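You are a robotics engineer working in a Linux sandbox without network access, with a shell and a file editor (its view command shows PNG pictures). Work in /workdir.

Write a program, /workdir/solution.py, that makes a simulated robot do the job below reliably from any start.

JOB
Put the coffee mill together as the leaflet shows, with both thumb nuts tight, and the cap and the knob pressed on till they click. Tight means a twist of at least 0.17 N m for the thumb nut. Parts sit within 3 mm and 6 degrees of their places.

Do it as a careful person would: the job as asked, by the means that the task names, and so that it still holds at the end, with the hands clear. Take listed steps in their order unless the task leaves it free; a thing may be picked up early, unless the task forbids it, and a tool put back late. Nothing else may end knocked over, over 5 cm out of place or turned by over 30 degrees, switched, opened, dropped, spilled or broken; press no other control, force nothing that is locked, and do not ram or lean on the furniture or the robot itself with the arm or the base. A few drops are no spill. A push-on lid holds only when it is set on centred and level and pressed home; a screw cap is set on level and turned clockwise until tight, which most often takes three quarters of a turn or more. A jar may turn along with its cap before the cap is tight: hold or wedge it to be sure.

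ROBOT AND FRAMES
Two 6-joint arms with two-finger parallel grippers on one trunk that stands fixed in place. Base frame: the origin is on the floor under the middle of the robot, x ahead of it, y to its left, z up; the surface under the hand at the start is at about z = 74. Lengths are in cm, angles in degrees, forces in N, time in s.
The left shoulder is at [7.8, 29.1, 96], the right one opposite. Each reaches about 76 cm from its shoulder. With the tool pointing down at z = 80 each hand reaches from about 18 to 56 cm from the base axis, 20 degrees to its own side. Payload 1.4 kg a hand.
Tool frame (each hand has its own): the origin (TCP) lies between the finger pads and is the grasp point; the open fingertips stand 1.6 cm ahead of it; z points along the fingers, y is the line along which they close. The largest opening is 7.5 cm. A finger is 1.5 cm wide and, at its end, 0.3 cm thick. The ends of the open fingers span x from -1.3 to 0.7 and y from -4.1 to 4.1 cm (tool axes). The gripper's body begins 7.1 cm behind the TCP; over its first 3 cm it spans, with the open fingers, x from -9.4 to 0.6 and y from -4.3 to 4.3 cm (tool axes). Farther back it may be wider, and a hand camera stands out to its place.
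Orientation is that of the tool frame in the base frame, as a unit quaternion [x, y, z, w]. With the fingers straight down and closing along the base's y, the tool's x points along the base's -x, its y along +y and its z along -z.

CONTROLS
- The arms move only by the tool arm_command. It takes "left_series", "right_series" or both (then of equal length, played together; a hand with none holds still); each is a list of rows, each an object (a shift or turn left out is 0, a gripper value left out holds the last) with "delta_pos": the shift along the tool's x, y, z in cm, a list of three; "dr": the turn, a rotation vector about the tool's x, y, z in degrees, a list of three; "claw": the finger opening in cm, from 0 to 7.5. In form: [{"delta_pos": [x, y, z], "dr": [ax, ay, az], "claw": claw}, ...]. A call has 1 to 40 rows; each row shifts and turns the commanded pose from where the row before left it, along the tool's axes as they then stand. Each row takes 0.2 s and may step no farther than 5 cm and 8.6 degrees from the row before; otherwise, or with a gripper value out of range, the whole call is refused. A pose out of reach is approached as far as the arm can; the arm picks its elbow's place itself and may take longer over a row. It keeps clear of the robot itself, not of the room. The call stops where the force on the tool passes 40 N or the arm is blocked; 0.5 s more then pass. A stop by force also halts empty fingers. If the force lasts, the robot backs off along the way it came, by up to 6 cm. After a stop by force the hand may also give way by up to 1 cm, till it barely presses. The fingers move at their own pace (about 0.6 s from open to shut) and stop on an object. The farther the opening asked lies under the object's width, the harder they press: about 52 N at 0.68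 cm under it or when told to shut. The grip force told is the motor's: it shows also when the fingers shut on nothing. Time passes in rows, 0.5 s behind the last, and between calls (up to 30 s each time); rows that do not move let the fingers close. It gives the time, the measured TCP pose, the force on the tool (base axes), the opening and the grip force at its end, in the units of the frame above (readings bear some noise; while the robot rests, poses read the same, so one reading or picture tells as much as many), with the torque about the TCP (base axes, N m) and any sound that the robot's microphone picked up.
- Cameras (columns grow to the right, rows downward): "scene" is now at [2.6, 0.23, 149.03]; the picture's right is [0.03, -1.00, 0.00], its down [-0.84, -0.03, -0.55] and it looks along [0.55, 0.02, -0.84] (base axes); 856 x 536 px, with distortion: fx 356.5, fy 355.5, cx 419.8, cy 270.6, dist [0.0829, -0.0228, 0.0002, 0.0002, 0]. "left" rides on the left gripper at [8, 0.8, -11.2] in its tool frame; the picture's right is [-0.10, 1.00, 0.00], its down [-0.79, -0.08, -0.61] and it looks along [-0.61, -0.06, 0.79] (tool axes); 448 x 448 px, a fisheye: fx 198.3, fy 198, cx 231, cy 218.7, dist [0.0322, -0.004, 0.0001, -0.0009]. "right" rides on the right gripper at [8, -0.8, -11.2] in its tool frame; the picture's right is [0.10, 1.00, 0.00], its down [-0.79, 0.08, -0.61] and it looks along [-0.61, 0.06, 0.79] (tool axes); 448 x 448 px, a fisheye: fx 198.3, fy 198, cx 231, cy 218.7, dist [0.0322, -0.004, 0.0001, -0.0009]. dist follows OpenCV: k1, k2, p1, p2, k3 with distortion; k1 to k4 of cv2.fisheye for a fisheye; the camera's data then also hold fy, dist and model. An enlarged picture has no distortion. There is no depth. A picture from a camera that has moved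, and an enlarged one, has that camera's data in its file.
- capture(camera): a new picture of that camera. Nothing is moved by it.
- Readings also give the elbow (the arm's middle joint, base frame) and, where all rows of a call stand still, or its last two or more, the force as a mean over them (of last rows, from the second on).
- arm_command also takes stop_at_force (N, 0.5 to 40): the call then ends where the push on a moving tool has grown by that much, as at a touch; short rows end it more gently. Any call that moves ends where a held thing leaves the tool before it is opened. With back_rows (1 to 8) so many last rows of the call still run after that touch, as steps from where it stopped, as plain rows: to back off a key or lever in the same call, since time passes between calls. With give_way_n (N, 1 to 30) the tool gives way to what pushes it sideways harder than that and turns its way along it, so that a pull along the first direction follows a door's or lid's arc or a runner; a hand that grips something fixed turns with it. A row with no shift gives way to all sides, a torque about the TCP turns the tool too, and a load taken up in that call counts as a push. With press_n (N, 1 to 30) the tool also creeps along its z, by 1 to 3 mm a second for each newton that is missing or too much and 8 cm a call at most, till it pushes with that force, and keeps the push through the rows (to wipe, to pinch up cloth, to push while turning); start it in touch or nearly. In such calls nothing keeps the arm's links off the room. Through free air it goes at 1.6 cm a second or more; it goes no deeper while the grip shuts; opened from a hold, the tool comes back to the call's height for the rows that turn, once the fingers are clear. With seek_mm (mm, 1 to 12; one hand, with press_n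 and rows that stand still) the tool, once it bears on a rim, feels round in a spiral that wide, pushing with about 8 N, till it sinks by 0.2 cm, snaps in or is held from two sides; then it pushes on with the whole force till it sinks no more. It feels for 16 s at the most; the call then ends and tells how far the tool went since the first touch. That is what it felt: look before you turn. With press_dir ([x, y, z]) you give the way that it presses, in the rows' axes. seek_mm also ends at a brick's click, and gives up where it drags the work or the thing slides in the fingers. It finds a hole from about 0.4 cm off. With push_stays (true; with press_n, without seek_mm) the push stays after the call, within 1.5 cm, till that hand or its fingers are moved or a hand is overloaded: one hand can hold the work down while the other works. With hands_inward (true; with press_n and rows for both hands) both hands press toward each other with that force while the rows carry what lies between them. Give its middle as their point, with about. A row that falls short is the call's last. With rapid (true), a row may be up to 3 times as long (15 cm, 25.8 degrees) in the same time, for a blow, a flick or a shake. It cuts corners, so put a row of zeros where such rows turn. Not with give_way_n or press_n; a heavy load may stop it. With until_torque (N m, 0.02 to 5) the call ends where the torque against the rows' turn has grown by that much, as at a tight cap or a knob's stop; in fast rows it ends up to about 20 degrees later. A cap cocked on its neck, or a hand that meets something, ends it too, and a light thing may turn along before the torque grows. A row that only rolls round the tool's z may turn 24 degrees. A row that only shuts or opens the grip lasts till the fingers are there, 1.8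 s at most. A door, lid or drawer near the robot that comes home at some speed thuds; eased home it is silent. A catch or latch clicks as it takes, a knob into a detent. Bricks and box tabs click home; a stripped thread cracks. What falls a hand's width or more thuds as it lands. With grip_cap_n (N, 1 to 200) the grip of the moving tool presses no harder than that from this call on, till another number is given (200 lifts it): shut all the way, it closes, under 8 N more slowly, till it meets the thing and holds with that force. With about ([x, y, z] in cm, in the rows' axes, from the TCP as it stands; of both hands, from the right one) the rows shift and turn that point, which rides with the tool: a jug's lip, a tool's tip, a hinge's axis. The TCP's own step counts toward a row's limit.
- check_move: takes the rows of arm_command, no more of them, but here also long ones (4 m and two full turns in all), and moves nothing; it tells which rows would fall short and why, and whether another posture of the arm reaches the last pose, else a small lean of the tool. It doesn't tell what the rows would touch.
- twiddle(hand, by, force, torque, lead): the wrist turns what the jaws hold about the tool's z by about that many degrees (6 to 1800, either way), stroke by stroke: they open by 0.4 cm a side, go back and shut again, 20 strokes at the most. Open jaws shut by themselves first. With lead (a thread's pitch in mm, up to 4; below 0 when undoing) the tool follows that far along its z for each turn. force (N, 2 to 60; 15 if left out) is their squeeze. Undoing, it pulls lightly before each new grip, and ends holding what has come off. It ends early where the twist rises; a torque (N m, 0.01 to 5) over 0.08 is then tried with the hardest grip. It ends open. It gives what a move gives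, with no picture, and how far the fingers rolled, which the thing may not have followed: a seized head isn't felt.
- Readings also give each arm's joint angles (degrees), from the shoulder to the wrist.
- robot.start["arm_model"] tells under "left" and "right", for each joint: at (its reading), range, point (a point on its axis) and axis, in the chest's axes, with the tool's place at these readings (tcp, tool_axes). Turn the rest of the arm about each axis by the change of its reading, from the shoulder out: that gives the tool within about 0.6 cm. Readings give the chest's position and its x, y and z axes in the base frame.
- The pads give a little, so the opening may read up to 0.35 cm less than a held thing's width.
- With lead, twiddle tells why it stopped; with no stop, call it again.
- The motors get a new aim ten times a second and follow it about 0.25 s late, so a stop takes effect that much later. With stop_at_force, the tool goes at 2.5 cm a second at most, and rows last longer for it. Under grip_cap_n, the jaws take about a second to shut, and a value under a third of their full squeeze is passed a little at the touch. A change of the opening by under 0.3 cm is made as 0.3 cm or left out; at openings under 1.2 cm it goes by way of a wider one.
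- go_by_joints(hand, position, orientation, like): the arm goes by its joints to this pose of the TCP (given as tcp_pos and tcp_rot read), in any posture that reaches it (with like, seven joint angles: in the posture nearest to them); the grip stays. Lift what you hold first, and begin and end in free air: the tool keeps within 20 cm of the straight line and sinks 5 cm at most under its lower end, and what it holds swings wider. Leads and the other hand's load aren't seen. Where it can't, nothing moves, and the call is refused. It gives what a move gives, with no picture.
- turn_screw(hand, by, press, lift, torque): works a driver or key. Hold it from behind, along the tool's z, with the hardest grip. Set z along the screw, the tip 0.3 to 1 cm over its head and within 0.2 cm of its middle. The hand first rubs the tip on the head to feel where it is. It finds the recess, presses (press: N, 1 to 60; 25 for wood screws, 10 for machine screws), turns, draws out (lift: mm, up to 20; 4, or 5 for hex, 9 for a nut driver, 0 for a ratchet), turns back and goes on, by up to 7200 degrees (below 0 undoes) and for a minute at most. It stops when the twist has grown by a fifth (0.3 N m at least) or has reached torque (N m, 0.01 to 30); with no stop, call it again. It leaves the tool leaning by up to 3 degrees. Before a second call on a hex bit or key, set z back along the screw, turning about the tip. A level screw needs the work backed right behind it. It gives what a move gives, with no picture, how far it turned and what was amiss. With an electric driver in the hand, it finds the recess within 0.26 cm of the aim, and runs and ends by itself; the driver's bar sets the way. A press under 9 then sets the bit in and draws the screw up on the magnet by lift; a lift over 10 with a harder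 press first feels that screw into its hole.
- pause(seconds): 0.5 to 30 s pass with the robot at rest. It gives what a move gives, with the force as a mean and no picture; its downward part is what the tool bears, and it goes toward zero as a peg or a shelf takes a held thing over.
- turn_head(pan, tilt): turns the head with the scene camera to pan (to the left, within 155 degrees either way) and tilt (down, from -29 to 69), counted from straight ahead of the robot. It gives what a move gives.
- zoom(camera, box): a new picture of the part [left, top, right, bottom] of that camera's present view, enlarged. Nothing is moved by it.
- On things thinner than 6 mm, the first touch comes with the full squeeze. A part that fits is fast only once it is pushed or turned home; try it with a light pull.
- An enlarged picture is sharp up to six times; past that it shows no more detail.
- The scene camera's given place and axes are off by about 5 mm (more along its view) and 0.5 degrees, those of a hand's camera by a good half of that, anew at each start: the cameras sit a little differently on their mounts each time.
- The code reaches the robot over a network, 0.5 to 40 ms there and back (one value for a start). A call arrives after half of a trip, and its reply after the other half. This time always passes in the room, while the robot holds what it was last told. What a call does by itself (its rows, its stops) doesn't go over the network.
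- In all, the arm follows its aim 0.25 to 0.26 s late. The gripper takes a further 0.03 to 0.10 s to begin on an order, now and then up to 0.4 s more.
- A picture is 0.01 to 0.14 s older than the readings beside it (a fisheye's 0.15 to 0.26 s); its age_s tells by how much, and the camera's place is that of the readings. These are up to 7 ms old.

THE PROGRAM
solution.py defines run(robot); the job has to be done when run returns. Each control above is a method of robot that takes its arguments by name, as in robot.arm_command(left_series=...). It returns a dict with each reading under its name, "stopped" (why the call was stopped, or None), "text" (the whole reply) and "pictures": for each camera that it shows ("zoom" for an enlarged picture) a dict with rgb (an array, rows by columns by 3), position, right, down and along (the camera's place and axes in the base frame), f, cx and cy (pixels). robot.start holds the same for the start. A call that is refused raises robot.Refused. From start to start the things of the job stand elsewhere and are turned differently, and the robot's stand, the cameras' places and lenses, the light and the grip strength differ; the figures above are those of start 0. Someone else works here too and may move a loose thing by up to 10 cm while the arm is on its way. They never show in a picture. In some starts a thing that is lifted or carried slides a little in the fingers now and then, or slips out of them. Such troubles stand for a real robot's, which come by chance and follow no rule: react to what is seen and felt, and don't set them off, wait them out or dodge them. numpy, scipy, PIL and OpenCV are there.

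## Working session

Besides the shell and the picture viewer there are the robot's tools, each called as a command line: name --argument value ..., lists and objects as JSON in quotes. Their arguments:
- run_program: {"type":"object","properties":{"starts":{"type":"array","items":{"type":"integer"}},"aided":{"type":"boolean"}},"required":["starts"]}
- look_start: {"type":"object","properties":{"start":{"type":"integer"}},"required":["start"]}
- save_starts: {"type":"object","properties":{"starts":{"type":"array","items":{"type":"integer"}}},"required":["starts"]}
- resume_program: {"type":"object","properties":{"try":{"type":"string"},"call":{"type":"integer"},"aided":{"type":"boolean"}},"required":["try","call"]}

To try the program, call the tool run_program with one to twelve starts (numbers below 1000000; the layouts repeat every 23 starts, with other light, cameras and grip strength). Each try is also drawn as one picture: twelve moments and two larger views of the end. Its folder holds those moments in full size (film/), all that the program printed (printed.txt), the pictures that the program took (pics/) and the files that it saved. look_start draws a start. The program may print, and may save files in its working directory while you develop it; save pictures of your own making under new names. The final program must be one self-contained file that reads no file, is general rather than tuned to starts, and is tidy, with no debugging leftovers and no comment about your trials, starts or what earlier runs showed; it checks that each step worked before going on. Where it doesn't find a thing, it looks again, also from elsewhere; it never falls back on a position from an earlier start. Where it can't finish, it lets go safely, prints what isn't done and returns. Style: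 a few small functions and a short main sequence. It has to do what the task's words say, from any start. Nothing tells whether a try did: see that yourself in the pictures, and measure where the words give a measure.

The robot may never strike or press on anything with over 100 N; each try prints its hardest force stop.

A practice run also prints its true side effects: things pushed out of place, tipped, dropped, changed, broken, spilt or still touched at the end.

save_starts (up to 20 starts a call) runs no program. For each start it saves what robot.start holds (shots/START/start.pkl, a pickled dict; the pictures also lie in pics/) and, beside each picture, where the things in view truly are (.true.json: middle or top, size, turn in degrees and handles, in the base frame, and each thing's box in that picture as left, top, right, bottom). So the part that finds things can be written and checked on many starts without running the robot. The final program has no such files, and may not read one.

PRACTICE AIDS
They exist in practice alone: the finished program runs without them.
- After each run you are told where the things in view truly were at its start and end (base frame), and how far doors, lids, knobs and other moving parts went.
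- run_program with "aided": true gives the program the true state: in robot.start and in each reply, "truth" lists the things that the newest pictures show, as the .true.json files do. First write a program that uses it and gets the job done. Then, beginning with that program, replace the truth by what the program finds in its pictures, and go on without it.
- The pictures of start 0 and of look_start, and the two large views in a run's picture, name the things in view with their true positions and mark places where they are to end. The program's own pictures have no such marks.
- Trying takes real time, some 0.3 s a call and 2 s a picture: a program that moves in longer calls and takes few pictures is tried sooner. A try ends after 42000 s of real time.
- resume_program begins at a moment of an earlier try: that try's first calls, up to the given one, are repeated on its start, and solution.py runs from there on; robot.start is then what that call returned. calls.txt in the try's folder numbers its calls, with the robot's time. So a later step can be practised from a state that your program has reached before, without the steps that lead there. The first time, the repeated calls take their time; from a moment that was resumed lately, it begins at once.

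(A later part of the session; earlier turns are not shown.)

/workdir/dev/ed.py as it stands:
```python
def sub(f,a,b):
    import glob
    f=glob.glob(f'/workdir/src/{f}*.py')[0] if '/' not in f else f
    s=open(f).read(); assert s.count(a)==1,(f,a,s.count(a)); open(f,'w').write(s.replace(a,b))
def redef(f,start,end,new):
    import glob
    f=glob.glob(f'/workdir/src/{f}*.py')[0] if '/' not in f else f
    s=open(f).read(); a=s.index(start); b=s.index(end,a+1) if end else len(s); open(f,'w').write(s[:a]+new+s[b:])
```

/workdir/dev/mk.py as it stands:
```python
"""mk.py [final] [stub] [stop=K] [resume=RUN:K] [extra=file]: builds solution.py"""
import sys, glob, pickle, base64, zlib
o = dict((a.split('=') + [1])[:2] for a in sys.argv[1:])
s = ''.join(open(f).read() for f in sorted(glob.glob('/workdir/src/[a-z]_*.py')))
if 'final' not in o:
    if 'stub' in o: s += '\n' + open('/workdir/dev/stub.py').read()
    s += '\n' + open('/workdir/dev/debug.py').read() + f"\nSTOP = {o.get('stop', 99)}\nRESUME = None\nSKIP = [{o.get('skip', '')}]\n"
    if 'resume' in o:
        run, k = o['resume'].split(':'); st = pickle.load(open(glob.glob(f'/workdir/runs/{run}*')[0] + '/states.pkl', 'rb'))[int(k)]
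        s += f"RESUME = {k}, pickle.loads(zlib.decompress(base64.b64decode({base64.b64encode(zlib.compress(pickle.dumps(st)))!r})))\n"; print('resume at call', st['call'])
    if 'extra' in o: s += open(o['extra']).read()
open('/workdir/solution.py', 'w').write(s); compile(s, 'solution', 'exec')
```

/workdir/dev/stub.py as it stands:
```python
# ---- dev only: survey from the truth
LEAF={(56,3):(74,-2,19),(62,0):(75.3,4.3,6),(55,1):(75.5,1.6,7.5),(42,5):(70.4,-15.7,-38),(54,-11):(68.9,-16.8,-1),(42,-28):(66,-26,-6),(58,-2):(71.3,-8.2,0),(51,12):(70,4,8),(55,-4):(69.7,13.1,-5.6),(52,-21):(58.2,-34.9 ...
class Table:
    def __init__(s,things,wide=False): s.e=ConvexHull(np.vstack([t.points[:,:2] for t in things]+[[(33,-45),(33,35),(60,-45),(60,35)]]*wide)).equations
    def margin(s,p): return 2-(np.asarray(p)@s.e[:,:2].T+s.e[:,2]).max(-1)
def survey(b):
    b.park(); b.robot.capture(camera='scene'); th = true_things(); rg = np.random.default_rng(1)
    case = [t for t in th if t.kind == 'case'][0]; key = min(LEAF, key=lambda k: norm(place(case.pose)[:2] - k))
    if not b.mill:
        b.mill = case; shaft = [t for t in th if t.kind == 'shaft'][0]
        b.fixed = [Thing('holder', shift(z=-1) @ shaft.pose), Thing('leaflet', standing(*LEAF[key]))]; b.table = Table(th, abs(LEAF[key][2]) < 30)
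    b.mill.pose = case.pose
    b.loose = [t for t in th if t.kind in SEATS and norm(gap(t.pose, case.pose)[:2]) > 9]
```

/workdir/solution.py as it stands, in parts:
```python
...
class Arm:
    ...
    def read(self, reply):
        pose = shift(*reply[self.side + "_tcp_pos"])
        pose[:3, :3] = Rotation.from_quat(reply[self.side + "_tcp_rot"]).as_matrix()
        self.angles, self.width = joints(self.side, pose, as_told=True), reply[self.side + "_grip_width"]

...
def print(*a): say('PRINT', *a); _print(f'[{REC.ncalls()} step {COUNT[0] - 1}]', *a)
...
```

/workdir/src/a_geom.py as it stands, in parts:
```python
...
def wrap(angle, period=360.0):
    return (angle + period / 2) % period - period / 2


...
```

run_program --starts '[507,508,509,515]' --aided true

```text
start 507: the program ran to its end; ended at 940 s after 342 calls; force stops 0; side effects: none; picture: runs/049_start507/film.png
truly, at the start (base frame, cm): coffee mill case middle [62.2, 0.0, 79.7], turned -180.0 degrees; burr shaft middle [47.1, -14.2, 81.7], turned -56.0 degrees; ring burr middle [48.6, -4.2, 75.4], turned -94.0 degrees; bean hopper middle [52.0, 23.3, 76.3], turned 87.0 degrees; hopper lid middle [51.2, 47.9, 74.8], turned -26.0 degrees; steel spacer middle [45.4, 8.3, 74.5], turned -171.0 degrees; mill crank middle [51.3, -28.3, 75.0], turned 103.0 degrees; grounds drawer middle [37.8, 18.6, 76.2], turned -158.0 degrees; thumb nut middle [64.5, 14.0, 74.7], turned 90.0 degrees; thumb nut middle [41.0, 0.3, 74.7], turned 132.0 degrees; shaft cap middle [36.1, -14.8, 74.9], turned 149.0 degrees; crank knob middle [40.4, -38.2, 75.7], turned -86.0 degrees; shaft holder middle [47.1, -14.2, 75.0], turned -56.0 degrees
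truly, at the end (base frame, cm): coffee mill case middle [49.0, 1.8, 79.7], turned -139.0 degrees; burr shaft middle [49.0, 1.8, 86.1], turned -53.0 degrees; ring burr middle [49.0, 1.9, 83.3], turned -84.0 degrees; bean hopper middle [49.1, 1.9, 86.0], turned 41.0 degrees; hopper lid middle [51.2, 47.9, 74.8], turned -26.0 degrees; steel spacer middle [40.9, 36.1, 74.5], turned 158.0 degrees; mill crank middle [51.3, -28.3, 75.0], turned 103.0 degrees; grounds drawer middle [37.8, 18.6, 76.2], turned -158.0 degrees; thumb nut middle [64.5, 14.0, 74.7], turned 90.0 degrees; thumb nut middle [38.1, -6.3, 74.7], turned 132.0 degrees; shaft cap middle [36.1, -14.8, 74.9], turned 149.0 degrees; crank knob middle [44.2, -33.0, 75.7], turned -154.0 degrees
[93 step 1] Trouble: the fingers lost the case
[194 step 4] Trouble: the hopper has slid in the fingers
[255 step 4] LAID [71]
[265 step 4] closer knob [50.2, -44.7, 75.5] tilt 71 axis 89 share 0.95
[283 step 4] LAID [132]
[293 step 4] closer knob [47.0, -33.1, 75.8] tilt 132 axis -120 share 0.93
[318 step 4] closer knob [43.7, -32.7, 75.5] tilt 71 axis -99 share 0.90
[342 step 4] closer knob [44.0, -32.8, 75.7] tilt 0 axis -173 share 0.94
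real 1094 cpu 284 MB 363 feels 2

start 508: the program ran to its end; ended at 740 s after 262 calls; force stops 0; side effects: none; picture: runs/049_start508/film.png
truly, at the start (base frame, cm): coffee mill case middle [55.3, 0.8, 79.7], turned -152.0 degrees; burr shaft middle [46.8, -19.4, 81.7], turned -58.0 degrees; ring burr middle [34.9, -5.1, 75.4], turned 113.0 degrees; bean hopper middle [57.6, 21.5, 76.3], turned -95.0 degrees; hopper lid middle [54.4, 40.0, 74.8], turned 96.0 degrees; steel spacer middle [67.2, -23.7, 74.5], turned 112.0 degrees; mill crank middle [46.8, -41.3, 75.0], turned -65.0 degrees; grounds drawer middle [37.7, 15.8, 76.2], turned -2.0 degrees; thumb nut middle [44.3, 30.0, 74.7], turned -67.0 degrees; thumb nut middle [33.9, 33.5, 74.7], turned -171.0 degrees; shaft cap middle [42.8, -10.7, 74.9], turned -160.0 degrees; crank knob middle [39.0, -26.4, 75.7], turned 47.0 degrees; shaft holder middle [46.8, -19.4, 75.0], turned -58.0 degrees
truly, at the end (base frame, cm): coffee mill case middle [50.0, -2.9, 79.7], turned -148.0 degrees; burr shaft middle [50.0, -2.9, 86.1], turned -58.0 degrees; ring burr middle [50.0, -2.9, 83.3], turned 85.0 degrees; bean hopper middle [50.1, -2.9, 86.0], turned -148.0 degrees; hopper lid middle [54.4, 40.0, 74.8], turned 96.0 degrees; steel spacer middle [67.2, -23.7, 74.5], turned 112.0 degrees; mill crank middle [46.8, -41.3, 75.0], turned -65.0 degrees; grounds drawer middle [37.7, 15.8, 76.2], turned -2.0 degrees; thumb nut middle [44.3, 30.0, 74.7], turned -67.0 degrees; thumb nut middle [33.9, 33.5, 74.7], turned -171.0 degrees; shaft cap middle [59.1, -20.8, 74.9], turned 110.0 degrees; crank knob middle [53.1, -32.7, 75.7], turned -45.0 degrees
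[173 step 4] LAID [72]
[183 step 4] closer knob [47.1, -29.8, 75.5] tilt 71 axis -120 share 0.69
[201 step 4] LAID [132]
[211 step 4] closer knob [56.0, -35.9, 75.8] tilt 132 axis -119 share 0.91
[237 step 4] closer knob [53.4, -32.9, 75.5] tilt 71 axis 90 share 0.92
[262 step 4] closer knob [53.1, -32.7, 75.7] tilt 0 axis 43 share 0.95
real 892 cpu 221 MB 354 feels 1

start 509: the program ran to its end; ended at 646 s after 221 calls; force stops 0; side effects: none; picture: runs/049_start509/film.png
truly, at the start (base frame, cm): coffee mill case middle [42.3, 4.9, 79.7], turned 115.0 degrees; burr shaft middle [45.6, -12.8, 81.7], turned -108.0 degrees; ring burr middle [53.6, 17.9, 75.4], turned 12.0 degrees; bean hopper middle [72.7, 7.8, 76.3], turned 53.0 degrees; hopper lid middle [77.1, 35.6, 74.8], turned 168.0 degrees; steel spacer middle [37.1, -18.0, 74.5], turned -26.0 degrees; mill crank middle [27.9, -13.9, 75.0], turned 8.0 degrees; grounds drawer middle [62.0, 24.3, 76.2], turned -136.0 degrees; thumb nut middle [59.3, 5.3, 74.7], turned 105.0 degrees; thumb nut middle [46.3, 20.8, 74.7], turned 25.0 degrees; shaft cap middle [52.1, 25.6, 74.9], turned 26.0 degrees; crank knob middle [29.5, -1.9, 75.7], turned -161.0 degrees; shaft holder middle [45.6, -12.8, 75.0], turned -108.0 degrees
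truly, at the end (base frame, cm): coffee mill case middle [49.1, 4.0, 79.7], turned -142.0 degrees; burr shaft middle [49.1, 4.1, 86.1], turned -136.0 degrees; ring burr middle [49.1, 4.1, 83.3], turned 36.0 degrees; bean hopper middle [49.2, 4.1, 86.0], turned 38.0 degrees; hopper lid middle [77.1, 35.6, 74.8], turned 168.0 degrees; steel spacer middle [37.1, -18.0, 74.5], turned -26.0 degrees; mill crank middle [27.9, -13.9, 75.0], turned 8.0 degrees; grounds drawer middle [62.0, 24.3, 76.2], turned -136.0 degrees; thumb nut middle [38.1, -8.7, 74.7], turned 106.0 degrees; thumb nut middle [46.3, 20.8, 74.7], turned 25.0 degrees; shaft cap middle [52.1, 25.6, 74.9], turned 26.0 degrees; crank knob middle [29.5, -1.9, 75.7], turned -161.0 degrees
[147 step 4] Trouble: the hopper is not where it should be
[157 step 4] closer hopper [35.2, -23.5, 76.3] tilt 0 axis 145 share 0.88
[169 step 4] Trouble: the hopper has slid in the fingers
[220 step 4] cannot lay knob
[220 step 4] cannot lay knob
real 820 cpu 183 MB 356 feels 0

start 515: the program ran to its end; ended at 656 s after 233 calls; force stops 0; side effects: none; picture: runs/049_start515/film.png
truly, at the start (base frame, cm): coffee mill case middle [52.3, -21.1, 79.7], turned -135.0 degrees; burr shaft middle [35.4, -16.3, 81.7], turned -134.0 degrees; ring burr middle [44.6, -7.6, 75.4], turned 99.0 degrees; bean hopper middle [65.7, -3.7, 76.3], turned -41.0 degrees; hopper lid middle [57.8, 7.0, 74.8], turned 71.0 degrees; steel spacer middle [25.8, -31.5, 74.5], turned -127.0 degrees; mill crank middle [33.0, -4.0, 75.0], turned 137.0 degrees; grounds drawer middle [41.4, 4.3, 76.2], turned 164.0 degrees; thumb nut middle [66.0, 15.4, 74.7], turned -41.0 degrees; thumb nut middle [51.1, 18.2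, 74.7], turned -106.0 degrees; shaft cap middle [20.1, -30.6, 74.9], turned 79.0 degrees; crank knob middle [23.4, -16.9, 75.7], turned 95.0 degrees; shaft holder middle [35.4, -16.3, 75.0], turned -134.0 degrees; leaflet middle [65.6, -40.8, 87.3], turned -125.0 degrees
truly, at the end (base frame, cm): coffee mill case middle [47.6, 3.2, 79.7], turned -130.0 degrees; burr shaft middle [47.7, 3.3, 86.1], turned -33.0 degrees; ring burr middle [47.7, 3.2, 83.3], turned 107.0 degrees; bean hopper middle [47.7, 3.3, 86.0], turned 50.0 degrees; hopper lid middle [58.6, 11.8, 74.8], turned 128.0 degrees; steel spacer middle [25.8, -31.5, 74.5], turned -127.0 degrees; mill crank middle [33.0, -4.0, 75.0], turned 137.0 degrees; grounds drawer middle [37.5, -33.0, 76.2], turned -150.0 degrees; thumb nut middle [66.0, 15.4, 74.7], turned -41.0 degrees; thumb nut middle [51.1, 18.2, 74.7], turned -106.0 degrees; shaft cap middle [20.1, -30.6, 74.9], turned 79.0 degrees; crank knob middle [23.4, -16.9, 75.7], turned 95.0 degrees
[191 step 4] Trouble: the hopper has slid in the fingers
[232 step 4] cannot lay knob
[232 step 4] cannot lay knob
real 784 cpu 108 MB 312 feels 1
```

```bash
cd /workdir; cp -r src old/src_v10; python dev/mk.py final; wc solution.py; python -m pyflakes solution.py 2>&1 | head; python - <<'E'
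import re,ast
s=open('/workdir/solution.py').read()
t=ast.parse(s)
names=[n.name for n in ast.walk(t) if isinstance(n,(ast.FunctionDef,ast.ClassDef))]
for n in t.body:
    if isinstance(n,ast.Assign):
        for x in ast.walk(n):
            if isinstance(x,ast.Name) and isinstance(x.ctx,ast.Store): names.append(x.id)
    if isinstance(n,(ast.Import,ast.ImportFrom)):
        names+= [(a.asname or a.name) for a in n.names]
print([n for n in set(names) if len(re.findall(r'\b'+re.escape(n)+r'\b',s))<2])
print(max(len(l) for l in s.splitlines()))
print(re.findall(r'.*(?:truth|open\(|debug|TODO|trial|start \d).*',s))
print(re.findall(r'.*print\(.*',s))
E
```

```text
  2030  12925 103422 solution.py
python3.13: No module named pyflakes
['wrap']
147
[]
['            print("Trouble:", trouble)', '            print("Not done:", ", ".join(name for name, *_ in STEPS[k:]))']
```

```bash
cd /workdir; grep -n -B2 -A6 "def wrap" src/*.py; grep -n "wrap" dev/*.py | head; cat src/j_main.py
```

```text
src/a_geom.py-84-
src/a_geom.py-85-
src/a_geom.py:86:def wrap(angle, period=360.0):
src/a_geom.py-87-    return (angle + period / 2) % period - period / 2
src/a_geom.py-88-
src/a_geom.py-89-
src/a_geom.py-90-# ---------------------------------------------------------------- the arms' kinematics
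src/a_geom.py-91-
src/a_geom.py-92-SHOULDER = {"left": np.array([6.0, 30.0, 96.0]), "right": np.array([6.0, -30.0, 96.0])}
dev/debug.py:1:# ---- dev only: logging wrappers
dev/debug.py:39:def wrap_fn(name, before=None, after=None, owner=None):
dev/debug.py:48:wrap_fn('refine', after=lambda r, model, pose, pictures, spread, others=(), *a, **k: LAST.update(fit=r, pic=pictures[0], others=others, model=model))
dev/debug.py:61:wrap_fn('find_fingers', after=lambda r, a: (show(), say('fingers', a.side, round(LAST['fit'].share, 2), place(a.mount))), owner=Arm)
dev/debug.py:62:wrap_fn('ease', after=lambda r, a, goal: say('    ease', sys._getframe(2).f_code.co_name, gap(goal, a.pose)), owner=Arm)
dev/debug.py:63:wrap_fn('grip', after=lambda r, a, *w: say('    grip', w, a.width), owner=Arm)
dev/debug.py:64:wrap_fn('pick_up', before=lambda b, a, t, g, *x: say('pick', a.side, t.kind, place(t.pose), 'lean', round(180 - tilt(t.pose @ g.pose)), 'w', g.width, 'q', joints(a.side, t.pose @ g.pose).round()))
dev/debug.py:65:wrap_fn('put_down', before=lambda b, a, s: say('put down', place(s), round(yaw(s))))
dev/debug.py:66:wrap_fn('choose_site', after=lambda r, *a: say('site', place(r), round(yaw(r))))
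dev/debug.py:67:wrap_fn('feel_for_hole', before=lambda a, tool, where, *x: say('  FEEL at', where()), after=lambda r, a, tool, where, *x: say('  found at', where()))
# ---------------------------------------------------------------- the job

STEPS = [
    ("looking the case over", learn_arms), ("setting the case within reach", set_case),
    ("the shaft", fit, "shaft"), ("the ring burr", fit, "ring"), ("the hopper", fit, "hopper"),
    ("the first nut", fit, "nut"), ("tightening it", tighten), ("the second nut", fit, "nut"), ("tightening it", tighten),
    ("the lid", fit, "lid"), ("the spacer", fit, "spacer"), ("the crank", fit, "crank"),
    ("the cap", fit, "cap"), ("pressing it on", press_cap), ("the knob", fit, "knob"), ("pressing it on", press_knob),
    ("the drawer", fit, "drawer"), ("shutting it", shut_drawer),
]


def attempt(bench, step, *details):
    """Does a step; after trouble it tries again: once with the part in hand, then with a new look and another grip."""
    bench.tried = []
    for again in range(7):
        try:
            if again > 1:
                put_back(bench)
            if (again or not bench.mill) and not any(arm.load for arm in bench.arms.values()):
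                survey(bench)
            step(bench, *details)
            return True
        except Trouble as trouble:
            print("Trouble:", trouble)
            while bench.tried:
                bench.tried.pop().dislike += 5
    return False


def run(robot):
    bench = Bench(robot)
    for k, (_, *step) in enumerate(STEPS):
        if not attempt(bench, *step):
            print("Not done:", ", ".join(name for name, *_ in STEPS[k:]))
            break
    for last in put_back, Bench.park:
        with contextlib.suppress(Trouble):
            last(bench)
```

```bash
cd /workdir; python - <<'E'
import sys; sys.path.insert(0,'/workdir/dev')
from ed import *
sub('a_geom','''def wrap(angle, period=360.0):
    return (angle + period / 2) % period - period / 2


''','')
E
grep -n "wrap(" dev/*.py tmp/knob.py| head -5; sed -n 78,90p src/a_geom.py; python dev/mk.py final; python -c "import solution"; cp solution.py old/solution_050.py
```

```text
dev/t22.py:10:    def err(th): return min((norm(gap(th.pose,t.pose)[:2]),abs(wrap(yaw(th.pose)-yaw(t.pose),PER.get(t.kind,1e-3)))) for t in T if t.kind==th.kind)
def tilt(pose):
    return np.degrees(np.arccos(np.clip(pose[2, 2], -1, 1)))


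def standing(x, y, angle=0.0):
    return shift(x, y, TABLE) @ turn(z=angle)


# ---------------------------------------------------------------- the arms' kinematics

SHOULDER = {"left": np.array([6.0, 30.0, 96.0]), "right": np.array([6.0, -30.0, 96.0])}
UPPER_ARM, FOREARM, FOREARM_KINK, WRIST_LINK = 26.4, 25.224, 13.8, 7.4
WRIST_TO_TCP = shift(4.4, 0, 16.63)
```

run_program --starts '[13,14,15,16,17]'

```text
start 13: the program ran to its end; ended at 1655 s after 698 calls; force stops 0; side effects: none; picture: runs/050_start13/film.png
truly, at the start (base frame, cm): coffee mill case middle [51.6, 0.4, 79.7], turned -176.0 degrees; burr shaft middle [42.0, -19.7, 81.7], turned -87.0 degrees; ring burr middle [36.3, -2.0, 75.4], turned 40.0 degrees; bean hopper middle [56.8, 18.7, 76.3], turned 3.0 degrees; hopper lid middle [39.0, 42.2, 74.8], turned 79.0 degrees; steel spacer middle [43.3, -27.0, 74.5], turned 70.0 degrees; mill crank middle [31.0, -32.3, 75.0], turned 78.0 degrees; grounds drawer middle [34.0, 13.9, 76.2], turned -102.0 degrees; thumb nut middle [40.4, 30.3, 74.7], turned -56.0 degrees; thumb nut middle [31.8, 36.2, 74.7], turned -163.0 degrees; shaft cap middle [47.6, -39.8, 74.9], turned -126.0 degrees; crank knob middle [36.4, -10.4, 75.7], turned -51.0 degrees; shaft holder middle [42.0, -19.7, 75.0], turned -87.0 degrees
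truly, at the end (base frame, cm): coffee mill case middle [49.6, 3.9, 79.7], turned -141.0 degrees; burr shaft middle [49.7, 3.9, 86.1], turned -139.0 degrees; ring burr middle [49.7, 3.9, 83.3], turned 49.0 degrees; bean hopper middle [49.7, 3.9, 86.0], turned -141.0 degrees; hopper lid middle [49.7, 3.9, 88.7], turned 104.0 degrees; steel spacer middle [49.7, 3.9, 90.1], turned -174.0 degrees; mill crank middle [46.5, 1.1, 91.3], turned -139.0 degrees; grounds drawer middle [48.3, 5.7, 77.4], turned -141.0 degrees; thumb nut middle [48.9, -3.1, 84.8], turned -140.0 degrees; thumb nut middle [50.4, 11.0, 84.8], turned 60.0 degrees; shaft cap middle [49.7, 3.8, 92.8], turned 5.0 degrees; crank knob middle [43.3, -1.6, 92.5], turned -74.0 degrees
Trouble: the nut does not follow the fingers

start 14: the program ran to its end; ended at 1634 s after 704 calls; force stops 0; side effects: none; picture: runs/050_start14/film.png
truly, at the start (base frame, cm): coffee mill case middle [49.8, -25.2, 79.7], turned -145.0 degrees; burr shaft middle [42.7, -46.3, 81.7], turned -100.0 degrees; ring burr middle [29.0, -32.1, 75.4], turned -37.0 degrees; bean hopper middle [50.0, 1.0, 76.3], turned -98.0 degrees; hopper lid middle [27.6, 0.4, 74.8], turned 6.0 degrees; steel spacer middle [50.1, -41.2, 74.5], turned -155.0 degrees; mill crank middle [37.9, -60.7, 75.0], turned 36.0 degrees; grounds drawer middle [28.3, -21.5, 76.2], turned 179.0 degrees; thumb nut middle [35.7, -3.9, 74.7], turned 139.0 degrees; thumb nut middle [31.0, 14.8, 74.7], turned -114.0 degrees; shaft cap middle [20.8, -24.6, 74.9], turned 129.0 degrees; crank knob middle [28.3, -64.3, 75.7], turned 10.0 degrees; shaft holder middle [42.7, -46.3, 75.0], turned -100.0 degrees
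truly, at the end (base frame, cm): coffee mill case middle [43.6, -26.0, 79.7], turned -178.0 degrees; burr shaft middle [43.6, -25.9, 86.1], turned -89.0 degrees; ring burr middle [43.6, -25.9, 83.3], turned 40.0 degrees; bean hopper middle [43.6, -25.9, 86.0], turned -179.0 degrees; hopper lid middle [43.6, -25.9, 88.7], turned -81.0 degrees; steel spacer middle [43.6, -25.9, 90.1], turned -138.0 degrees; mill crank middle [39.4, -26.0, 91.4], turned -179.0 degrees; grounds drawer middle [43.4, -23.8, 77.4], turned -178.0 degrees; thumb nut middle [38.8, -31.2, 84.8], turned 27.0 degrees; thumb nut middle [48.4, -20.8, 84.8], turned 132.0 degrees; shaft cap middle [43.6, -25.9, 92.8], turned -73.0 degrees; crank knob middle [35.2, -26.1, 92.6], turned 74.0 degrees; shaft holder middle [42.2, -46.1, 75.0], turned -100.0 degrees
Trouble: the nut is not where it should be

start 15: the program ran to its end; ended at 1148 s after 299 calls; force stops 0; side effects: none; picture: runs/050_start15/film.png
truly, at the start (base frame, cm): coffee mill case middle [52.5, -15.0, 79.7], turned -90.0 degrees; burr shaft middle [58.8, -32.1, 81.7], turned -86.0 degrees; ring burr middle [44.4, -42.6, 75.4], turned -173.0 degrees; bean hopper middle [53.0, 2.0, 76.3], turned -172.0 degrees; hopper lid middle [37.7, 7.9, 74.8], turned -105.0 degrees; mill crank middle [46.4, -30.4, 75.0], turned 178.0 degrees; grounds drawer middle [37.9, -17.3, 76.2], turned -20.0 degrees; thumb nut middle [54.1, 16.8, 74.7], turned 106.0 degrees; thumb nut middle [37.2, 27.9, 74.7], turned 121.0 degrees; shaft cap middle [51.4, -38.3, 74.9], turned 156.0 degrees; crank knob middle [48.2, -49.4, 75.7], turned -148.0 degrees
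truly, at the end (base frame, cm): coffee mill case middle [52.5, -15.0, 79.7], turned -90.0 degrees; burr shaft middle [58.8, -32.1, 81.7], turned -86.0 degrees; ring burr middle [44.4, -42.6, 75.4], turned -173.0 degrees; bean hopper middle [53.0, 2.0, 76.3], turned -172.0 degrees; hopper lid middle [37.7, 7.9, 74.8], turned -105.0 degrees; mill crank middle [46.4, -30.4, 75.0], turned 178.0 degrees; grounds drawer middle [37.9, -17.3, 76.2], turned -20.0 degrees; thumb nut middle [54.1, 16.8, 74.7], turned 106.0 degrees; thumb nut middle [37.2, 27.9, 74.7], turned 121.0 degrees; shaft cap middle [51.4, -38.3, 74.9], turned 156.0 degrees; crank knob middle [48.2, -49.4, 75.7], turned -148.0 degrees
Trouble: the shaft is nowhere to be seen
Trouble: the shaft is nowhere to be seen
Trouble: the shaft is nowhere to be seen
Trouble: the shaft is nowhere to be seen
Trouble: the shaft is nowhere to be seen
Trouble: the shaft is nowhere to be seen
Trouble: the shaft is nowhere to be seen
Not done: setting the case within reach, the shaft, the ring burr, the hopper, the first nut, tightening it, the second nut, tightening it, the lid, the spacer, the crank, the cap, pressing it on, the knob, pressing it on, the drawer, shutting it

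start 16: the program ran to its end; ended at 1598 s after 680 calls; force stops 0; side effects: none; picture: runs/050_start16/film.png
truly, at the start (base frame, cm): coffee mill case middle [59.0, -6.8, 79.7], turned 49.0 degrees; burr shaft middle [56.7, -24.9, 81.7], turned -66.0 degrees; ring burr middle [37.7, -40.0, 75.4], turned -133.0 degrees; bean hopper middle [60.4, 16.6, 76.3], turned -101.0 degrees; hopper lid middle [57.2, 31.4, 74.8], turned 2.0 degrees; steel spacer middle [46.2, -49.4, 74.5], turned 49.0 degrees; mill crank middle [51.5, -32.9, 75.0], turned -174.0 degrees; grounds drawer middle [43.8, 17.2, 76.2], turned -118.0 degrees; thumb nut middle [41.4, 34.3, 74.7], turned 102.0 degrees; thumb nut middle [32.4, 38.4, 74.7], turned -73.0 degrees; shaft cap middle [37.6, -12.7, 74.9], turned -9.0 degrees; crank knob middle [42.4, -3.9, 75.7], turned 49.0 degrees
truly, at the end (base frame, cm): coffee mill case middle [41.5, 1.5, 79.7], turned 20.0 degrees; burr shaft middle [41.4, 1.6, 86.1], turned -70.0 degrees; ring burr middle [41.5, 1.5, 83.3], turned -23.0 degrees; bean hopper middle [41.4, 1.6, 86.0], turned -160.0 degrees; hopper lid middle [41.5, 1.5, 88.7], turned -37.0 degrees; steel spacer middle [41.4, 1.6, 90.1], turned 145.0 degrees; mill crank middle [45.4, 3.0, 91.4], turned 20.0 degrees; grounds drawer middle [42.2, -0.6, 77.4], turned 20.0 degrees; thumb nut middle [38.6, -4.9, 84.8], turned 16.0 degrees; thumb nut middle [44.4, 8.0, 84.8], turned 150.0 degrees; shaft cap middle [41.4, 1.6, 92.8], turned -18.0 degrees; crank knob middle [49.3, 4.4, 92.6], turned 143.0 degrees

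start 17: the program ran to its end; ended at 3069 s after 887 calls; force stops 0; side effects: none; picture: runs/050_start17/film.png
truly, at the start (base frame, cm): coffee mill case middle [53.8, 8.3, 79.7], turned 92.0 degrees; burr shaft middle [57.5, -5.5, 81.7], turned -125.0 degrees; ring burr middle [36.4, 11.3, 75.4], turned -94.0 degrees; bean hopper middle [53.8, 29.4, 76.3], turned 143.0 degrees; hopper lid middle [38.9, 53.7, 74.8], turned 9.0 degrees; steel spacer middle [47.0, -7.0, 74.5], turned -109.0 degrees; mill crank middle [33.0, -29.0, 75.0], turned 151.0 degrees; grounds drawer middle [36.4, 21.8, 76.2], turned 168.0 degrees; thumb nut middle [40.2, 34.5, 74.7], turned 1.0 degrees; thumb nut middle [50.0, 45.5, 74.7], turned 89.0 degrees; shaft cap middle [45.4, -26.3, 74.9], turned 112.0 degrees; crank knob middle [30.3, -18.2, 75.7], turned -10.0 degrees; shaft holder middle [57.5, -5.5, 75.0], turned -125.0 degrees
truly, at the end (base frame, cm): coffee mill case middle [38.0, 4.5, 79.7], turned 31.0 degrees; burr shaft middle [38.0, 4.5, 86.1], turned -63.0 degrees; ring burr middle [38.0, 4.6, 83.3], turned -142.0 degrees; bean hopper middle [38.0, 4.5, 86.0], turned 31.0 degrees; hopper lid middle [38.9, 53.7, 74.8], turned 9.0 degrees; steel spacer middle [47.0, -7.0, 74.5], turned -109.0 degrees; mill crank middle [33.0, -29.0, 75.0], turned 151.0 degrees; grounds drawer middle [36.3, 21.8, 76.2], turned 168.0 degrees; thumb nut middle [40.1, 20.4, 74.7], turned -34.0 degrees; thumb nut middle [39.7, 11.4, 84.8], turned 43.0 degrees; shaft cap middle [45.4, -26.3, 74.9], turned 112.0 degrees; crank knob middle [30.3, -18.2, 75.7], turned -10.0 degrees
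Trouble: the hopper does not go on
Trouble: the hopper has slid in the fingers
Trouble: the nut slipped out of the fingers
Trouble: the nut has been moved
Trouble: the nut is nowhere to be seen
Trouble: the nut is nowhere to be seen
Trouble: the nut is nowhere to be seen
Trouble: the nut is nowhere to be seen
Trouble: the nut is nowhere to be seen
Trouble: the nut is nowhere to be seen
Trouble: the nut is nowhere to be seen
Not done: the second nut, tightening it, the lid, the spacer, the crank, the cap, pressing it on, the knob, pressing it on, the drawer, shutting it
```

```bash
cd /workdir; ls runs/050_start15 runs/050_start15/pics | head -60; ls runs/050_start17/pics | tail -30
```

```text
runs/050_start15:
calls.txt
film
film.png
pics
printed.txt
solution.py

runs/050_start15/pics:
000_left.json
000_left.png
000_right.json
000_right.png
000_scene.json
000_scene.png
006_scene.json
006_scene.png
007_zoom.json
007_zoom.png
008_zoom.json
008_zoom.png
009_zoom.json
009_zoom.png
010_zoom.json
010_zoom.png
011_zoom.json
011_zoom.png
012_zoom.json
012_zoom.png
013_zoom.json
013_zoom.png
016_zoom.json
016_zoom.png
018_zoom.json
018_zoom.png
019_zoom.json
019_zoom.png
022_zoom.json
022_zoom.png
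023_zoom.json
023_zoom.png
025_zoom.json
025_zoom.png
026_zoom.json
026_zoom.png
031_zoom.json
031_zoom.png
033_zoom.json
033_zoom.png
034_zoom.json
034_zoom.png
037_zoom.json
037_zoom.png
038_zoom.json
038_zoom.png
040_zoom.json
040_zoom.png
041_zoom.json
041_zoom.png
046_zoom.json
921_zoom.json
921_zoom.png
924_zoom.json
924_zoom.png
927_zoom.json
927_zoom.png
930_zoom.json
930_zoom.png
933_zoom.json
933_zoom.png
936_scene.json
936_scene.png
937_zoom.json
937_zoom.png
938_zoom.json
938_zoom.png
939_zoom.json
939_zoom.png
940_zoom.json
940_zoom.png
941_zoom.json
941_zoom.png
942_zoom.json
942_zoom.png
943_zoom.json
943_zoom.png
944_zoom.json
944_zoom.png
945_zoom.json
945_zoom.png
```

```bash
cd /workdir; cat src/g_find.py
```

```text
# ---------------------------------------------------------------- finding things on the table


def overview(robot, skew, table):
    """A view of the whole table, put together from six enlarged pictures of the head's camera."""
    def enlarge(points):
        part = zoom(robot, "scene", skew @ pose, points)
        return Picture(part, skew @ camera_pose(part))

    robot.turn_head(pan=0, tilt=58)
    pose = camera_pose(robot.capture(camera="scene")["pictures"]["scene"])
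    whole = {"rgb": np.zeros((840, 2020, 3), np.uint8), "f": 1000, "cx": 1010, "cy": 430}
    for x, y in itertools.product((-0.66, 0.66, 0), (-0.21, 0.19)):
        tile = zoom(robot, "scene", pose, carry(pose, [[x, y - 0.235, 1], [x, y + 0.235, 1]]))
        warp = lens_matrix(whole) @ (inv(pose) @ camera_pose(tile))[:3, :3] @ inv(lens_matrix(tile))
        cv2.warpPerspective(tile["rgb"], warp, (2020, 840), whole["rgb"], borderMode=cv2.BORDER_TRANSPARENT)
    return View(Picture(whole, skew @ pose), enlarge, table)


def lens_matrix(data):
    return np.array([[data["f"], 0, data["cx"]], [0, data["f"], data["cy"]], [0, 0, 1]])


def silhouette(picture, shapes, low=(0, 0), size=None):
    """The pixels that the shapes cover, in the whole picture or in a part of it."""
    canvas = np.zeros((picture.size if size is None else size)[::-1], np.uint8)
    for shape, pose in shapes:
        for piece in shape.pieces:
            pixels = 8 * (picture.pixels(carry(pose, piece)) - low)
            cv2.fillConvexPoly(canvas, cv2.convexHull(pixels.astype(np.int32)), 1, shift=3)
    return canvas


def disc(radius):
    return cv2.getStructuringElement(cv2.MORPH_ELLIPSE, (2 * radius + 1,) * 2)


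def opened(mask, radius):
    return cv2.morphologyEx(np.uint8(mask), cv2.MORPH_OPEN, disc(radius))


def closed(mask, radius):
    return cv2.morphologyEx(np.uint8(mask), cv2.MORPH_CLOSE, disc(radius))


class Table:
    """The table's top: the smallest rectangle around some points on it."""

    def __init__(self, points):
        self.sides = ConvexHull(cv2.boxPoints(cv2.minAreaRect(np.float32(points)))).equations

    def margin(self, spots):
        return -(np.asarray(spots) @ self.sides[:, :2].T + self.sides[:, 2]).max(-1)


TINTS = {"case": (0.53, 0.3, -0.7), "lid": (0.56, 0.35, -0.8), "drawer": (0.3, 0.36, -0.45), "holder": (0.22, 0.35, -0.2),
         "knob": (0.22, 0.35, 0), "hopper": (0.36, 0.78, -0.85), "nut": (0.37, 0.82, -0.9), "cap": (0.3, 0.7, -0.75),
         "ring": (0.02, 0, -1.1), "crank": (0.02, 0, -1.35), "shaft": (0.04, 0, -0.7), "spacer": (0.06, 0.1, -0.4),
         "leaflet": (0, 0, 0.3)}  # against the table, as logarithms: red over green, green over blue, and brightness
FOUND = 0.48  # the least rating
TURNS = {"case": range(0, 90, 8), "holder": range(0, 90, 10), "hopper": range(0, 180, 8), "crank": range(0, 360, 8),
         "drawer": range(0, 360, 10), "leaflet": range(-70, 71, 10)}


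class View:
    """A picture of the table, with masks of the coloured things, the grey things and the print on it."""

    def __init__(self, picture, enlarge, table=None):
        self.picture, self.enlarge, self.hidden = picture, enlarge, []
        self.tints = np.log(picture.smooth + 5) @ np.float32([[1, 0, 1 / 3], [-1, 1, 1 / 3], [0, -1, 1 / 3]])
        spots = picture.on_level(np.moveaxis(np.indices(picture.size[::-1])[::-1], 0, -1), TABLE)[..., :2]
        ahead, warmth, light = (np.abs(spots - [48, 0]) < [22, 40]).all(-1), self.tints[..., :2].sum(-1), self.tints[..., 2]
        plain = (steps(light, 0.8) < 0.018) & (steps(warmth, 2) < 0.012)
        warmth -= np.median(warmth[ahead & plain & (warmth < 0.6)])
        regions = cv2.connectedComponents(opened(plain & (np.abs(cv2.blur(warmth, (7, 7))) < 0.11), 5))[1]
        sizes = np.bincount(regions[ahead], minlength=2)[1:]
        self.table = table or Table(spots[np.isin(regions, 1 + np.flatnonzero(sizes >= 0.15 * sizes.max()))])
        self.open = np.float32(self.table.margin(spots[::4, ::4]) > -1.5).repeat(4, 0).repeat(4, 1) * (spots[..., 0] > STAND_FRONT + 1.6)
        dark, coloured = cv2.morphologyEx(light, cv2.MORPH_CLOSE, np.ones((70, 70))) - light > 0.9, warmth > 0.42
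        grey = closed(dark | (steps(light, 0.8) > 0.04), 4) & ~coloured
        self.masks = {kind: coloured if tint[0] > 0.1 else grey for kind, tint in TINTS.items()}
        self.masks["leaflet"] = opened(closed((steps(light, 0.8) > 0.025) | coloured, 30) * self.open, 50)

    def marks(self, kind):
        """For each pixel: 1 if it may show such a thing, -1 if not, and 0 if it is hidden or off the table."""
        return np.where(self.masks[kind], self.open, -self.open)

    def hide(self, shapes):
        self.open *= 1 - cv2.dilate(silhouette(self.picture, shapes), disc(3))
        self.hidden += shapes

    def stencil(self, thing):
        """Where a thing's box begins in the picture, the pixels of it that the thing covers, and a band around them."""
        pixels = self.picture.pixels(corners(thing.shapes)).clip(-200, self.picture.size + 50)
        low, high = np.array([pixels.min(0) - 12, pixels.max(0) + 12], int)
        away = cv2.distanceTransform(1 - silhouette(self.picture, thing.shapes, low, high - low), cv2.DIST_L2, 3)
        return low, away == 0, (away > 2) & (away < 11)

    def match(self, thing, marks, reach):
        """Shifts a thing within a reach (pixels) to where its shape suits the marks best, and gives the score."""
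        low, inside, band = self.stencil(thing)
        weights = np.float32(inside - band * min(1.0, inside.sum() / (band.sum() + 1)))
        scores = cv2.matchTemplate(cut(marks, low - reach, np.add(inside.shape[::-1], 2 * reach)), weights, cv2.TM_CCORR)
        middle = corners(thing.shapes).mean(0)
        moved = self.picture.on_level(self.picture.pixels(middle) + cv2.minMaxLoc(scores)[3] - reach, middle[2])
        thing.pose = shift(*moved - middle) @ thing.pose
        return scores.max() / min(inside.sum() + 1, 30000)

    def rate(self, thing):
        """Fits a thing to the edges, and tells how well (up to 1) its edges, its shape and its colour agree."""
        marks = self.marks(thing.kind)
        self.match(thing, marks, 10)
        spread = [1, 1, 0.1, 1, 1, 3] if thing.kind == "leaflet" else [0.3, 0.3, 0.02, 0.1, 0.1, 5]
        fit = locate(thing.model, thing.pose, self.picture, spread, self.hidden)
        thing.pose = fit.pose
        low, inside, band = self.stencil(thing)
        tints, shown, marks = (cut(image, low, inside.shape[::-1]) for image in (self.tints, self.open, marks))
        own, beside = inside & (shown > 0), band & (marks < 0)
        if own.sum() <= 0.3 * inside.sum() or not beside.any():
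            return 0
        off = np.median(tints[own], axis=0) - np.median(tints[beside], axis=0) - TINTS[thing.kind]
        shape = (marks[inside].mean() - marks[band].mean()) / 2 * (inside.sum() / own.sum())**0.5
        return (fit.share + shape) / 2 - np.sum((off * [1.6, 0.8, 0.25])**2)

    def candidates(self, kind, rest):
        """Rated things of a kind, at rest in one way, from the patches of marks that look most like that."""
        def good_turns(spot, size=(0, 0)):
            things = [Thing(kind, standing(*spot[:2], angle) @ rest) for angle in turns]
            reach = np.maximum(size, max(self.stencil(things[0])[1].shape)) // 2
            return leading([(self.match(thing, marks, reach), thing) for thing in things], 0.2)

        marks, turns, found = self.marks(kind), ROUND if tilt(rest) else TURNS.get(kind, [0]), []
        for left, top, width, height, area in cv2.connectedComponentsWithStats(opened(marks > 0, 2))[2][1:]:
            spot = self.picture.on_level([left + width / 2, top + height / 2], TABLE + Thing(kind, rest).middle[2])
            if area > 0.15 * self.stencil(Thing(kind, standing(*spot[:2]) @ rest))[1].sum():
                found.append(good_turns(spot, [width, height])[0])
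        things = [thing for _, rough in leading(found, 0.6)[:4] for _, thing in good_turns(place(rough.pose @ inv(rest)))]
        return [(self.rate(thing), thing) for thing in things]

    def look_closer(self, kind, spots, spread, doubted, taken=()):
        """The part, at rest near one of the spots and off the points that are taken, that explains the most edges; or None."""
        def evidence(fit):
            thing, whole = Thing(kind, fit.pose), len(picture.trace(MODEL[kind], fit.pose, (), 4)[0])
            if fit.count < 0.6 * whole or len(close_to(thing.middle[None], np.reshape(taken, (-1, 3)), 0.6)):
                return 0
            return fit.count * (fit.share - LEAST_SHARE - 0.05 * len(spots)**0.65 - distrust(thing, doubted) / 3)

        lays = [turn(z=angle) @ rest for rest in rests(kind) for angle in ROUND[::2]]
        things = [Thing(kind, shift(*spot) @ lay) for spot in spots for lay in lays]
        picture = self.enlarge(around(np.vstack([corners(thing.shapes) for thing in things]), 1.5))
        best = max((locate(MODEL[kind], thing.pose, picture, [spread, spread, 0.02, 0.1, 0.1, 10], self.hidden) for thing in things), key=evidence)
        leaning = locate(MODEL[kind], shift(z=0.4) @ best.pose, picture, [0.4, 0.4, 0.2, 7, 7, 4], self.hidden)
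        best = leaning if leaning.share > max(best.share, LEAST_SHARE) + 0.15 else best
        return Thing(kind, best.pose) if evidence(best) > 0 else None


def leading(scored, within):
    """Those pairs of a score and a thing that come within so much of the best, the best first."""
    scored = sorted(scored, key=lambda pair: -pair[0])
    return [pair for pair in scored if pair[0] > scored[0][0] - within]


def cut(image, low, size):
    return cv2.warpAffine(image, np.c_[np.eye(2), -low], tuple(size))


def steps(image, blur):
    """How steeply an image changes at its sharp edges; soft shadows count for little."""
    steep = np.hypot(*np.gradient(cv2.GaussianBlur(image, (0, 0), blur)))
    return cv2.morphologyEx(steep, cv2.MORPH_TOPHAT, disc(int(3 + 2 * blur)))


def alike(thing, other):
    change = inv(thing.pose) @ other.pose
    turned_by = norm(rotvec(change)) if thing.kind in TURNS else tilt(change)
    return thing.kind == other.kind and norm(place(change)) < 1.2 and turned_by < 45


def overlap(thing, other):
    return KDTree(other.points).query(thing.points)[0].mean() < 1.2


def distrust(thing, doubted):
    return 0.03 * lying(thing) + 0.12 * sum(alike(thing, other) for other in doubted)


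def find(view, kinds, fallen=False, known=(), doubted=()):
    """The best-rated things of these kinds in a view, which then hides them. Known things stay unless better ones show."""
    rated = [(score - distrust(thing, doubted), thing) for kind in sorted(set(kinds)) for rest in rests(kind, fallen)[:2]
             for score, thing in view.candidates(kind, rest)]
    found, checked, kinds = [], {kind: [] for kind in kinds}, list(kinds)
    for score, thing in leading(rated + [(FOUND + 0.12, thing) for thing in known], 1):
        if score < FOUND or thing.kind not in kinds or any(overlap(thing, other) for other in found + checked[thing.kind]):
            continue
        same = next((other for other in known if alike(thing, other)), None)
        if same:
            thing, same.pose = same, same.pose if askew(same) else thing.pose
        elif fallen:
            checked[thing.kind].append(thing)
            thing = view.look_closer(thing.kind, [(*place(thing.pose @ inv(rest_of(thing)))[:2], TABLE)], 0.5, doubted)
        if thing:
            found.append(thing)
            kinds.remove(thing.kind)
            view.hide(thing.shapes)
    return found


def face_case(case, pictures):
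    """Gives the case the quarter turn with which its edges and its yellow name plate suit the pictures best."""
    def support(angle, picture):
        fit = locate(case.model, case.pose @ turn(z=angle), picture, [0.5, 0.5, 0.5, 0.5, 0.5, 2])
        points = carry(fit.pose, [(x, -5.82, z) for x in np.linspace(-2, 2, 9) for z in (6.4, 5.6)])
        pixels = picture.pixels(points).astype(int)
        if len(in_sight(points, place(picture.pose), posed(case.model, fit.pose))) < len(points) or (pixels % picture.size != pixels).any():
            return fit.count * (fit.share - 0.4)
        plate, wood = np.median((np.log(picture.smooth[pixels[:, 1], pixels[:, 0]] + 5) @ [-1, 2, -1]).reshape(-1, 2), axis=0)
        return fit.count * (fit.share - 0.4 + np.clip(plate - wood - 0.35, -0.1, 0.3))

    case.pose = case.pose @ turn(z=max(ROUND[::6], key=lambda angle: sum(support(angle, picture) for picture in pictures)))
```

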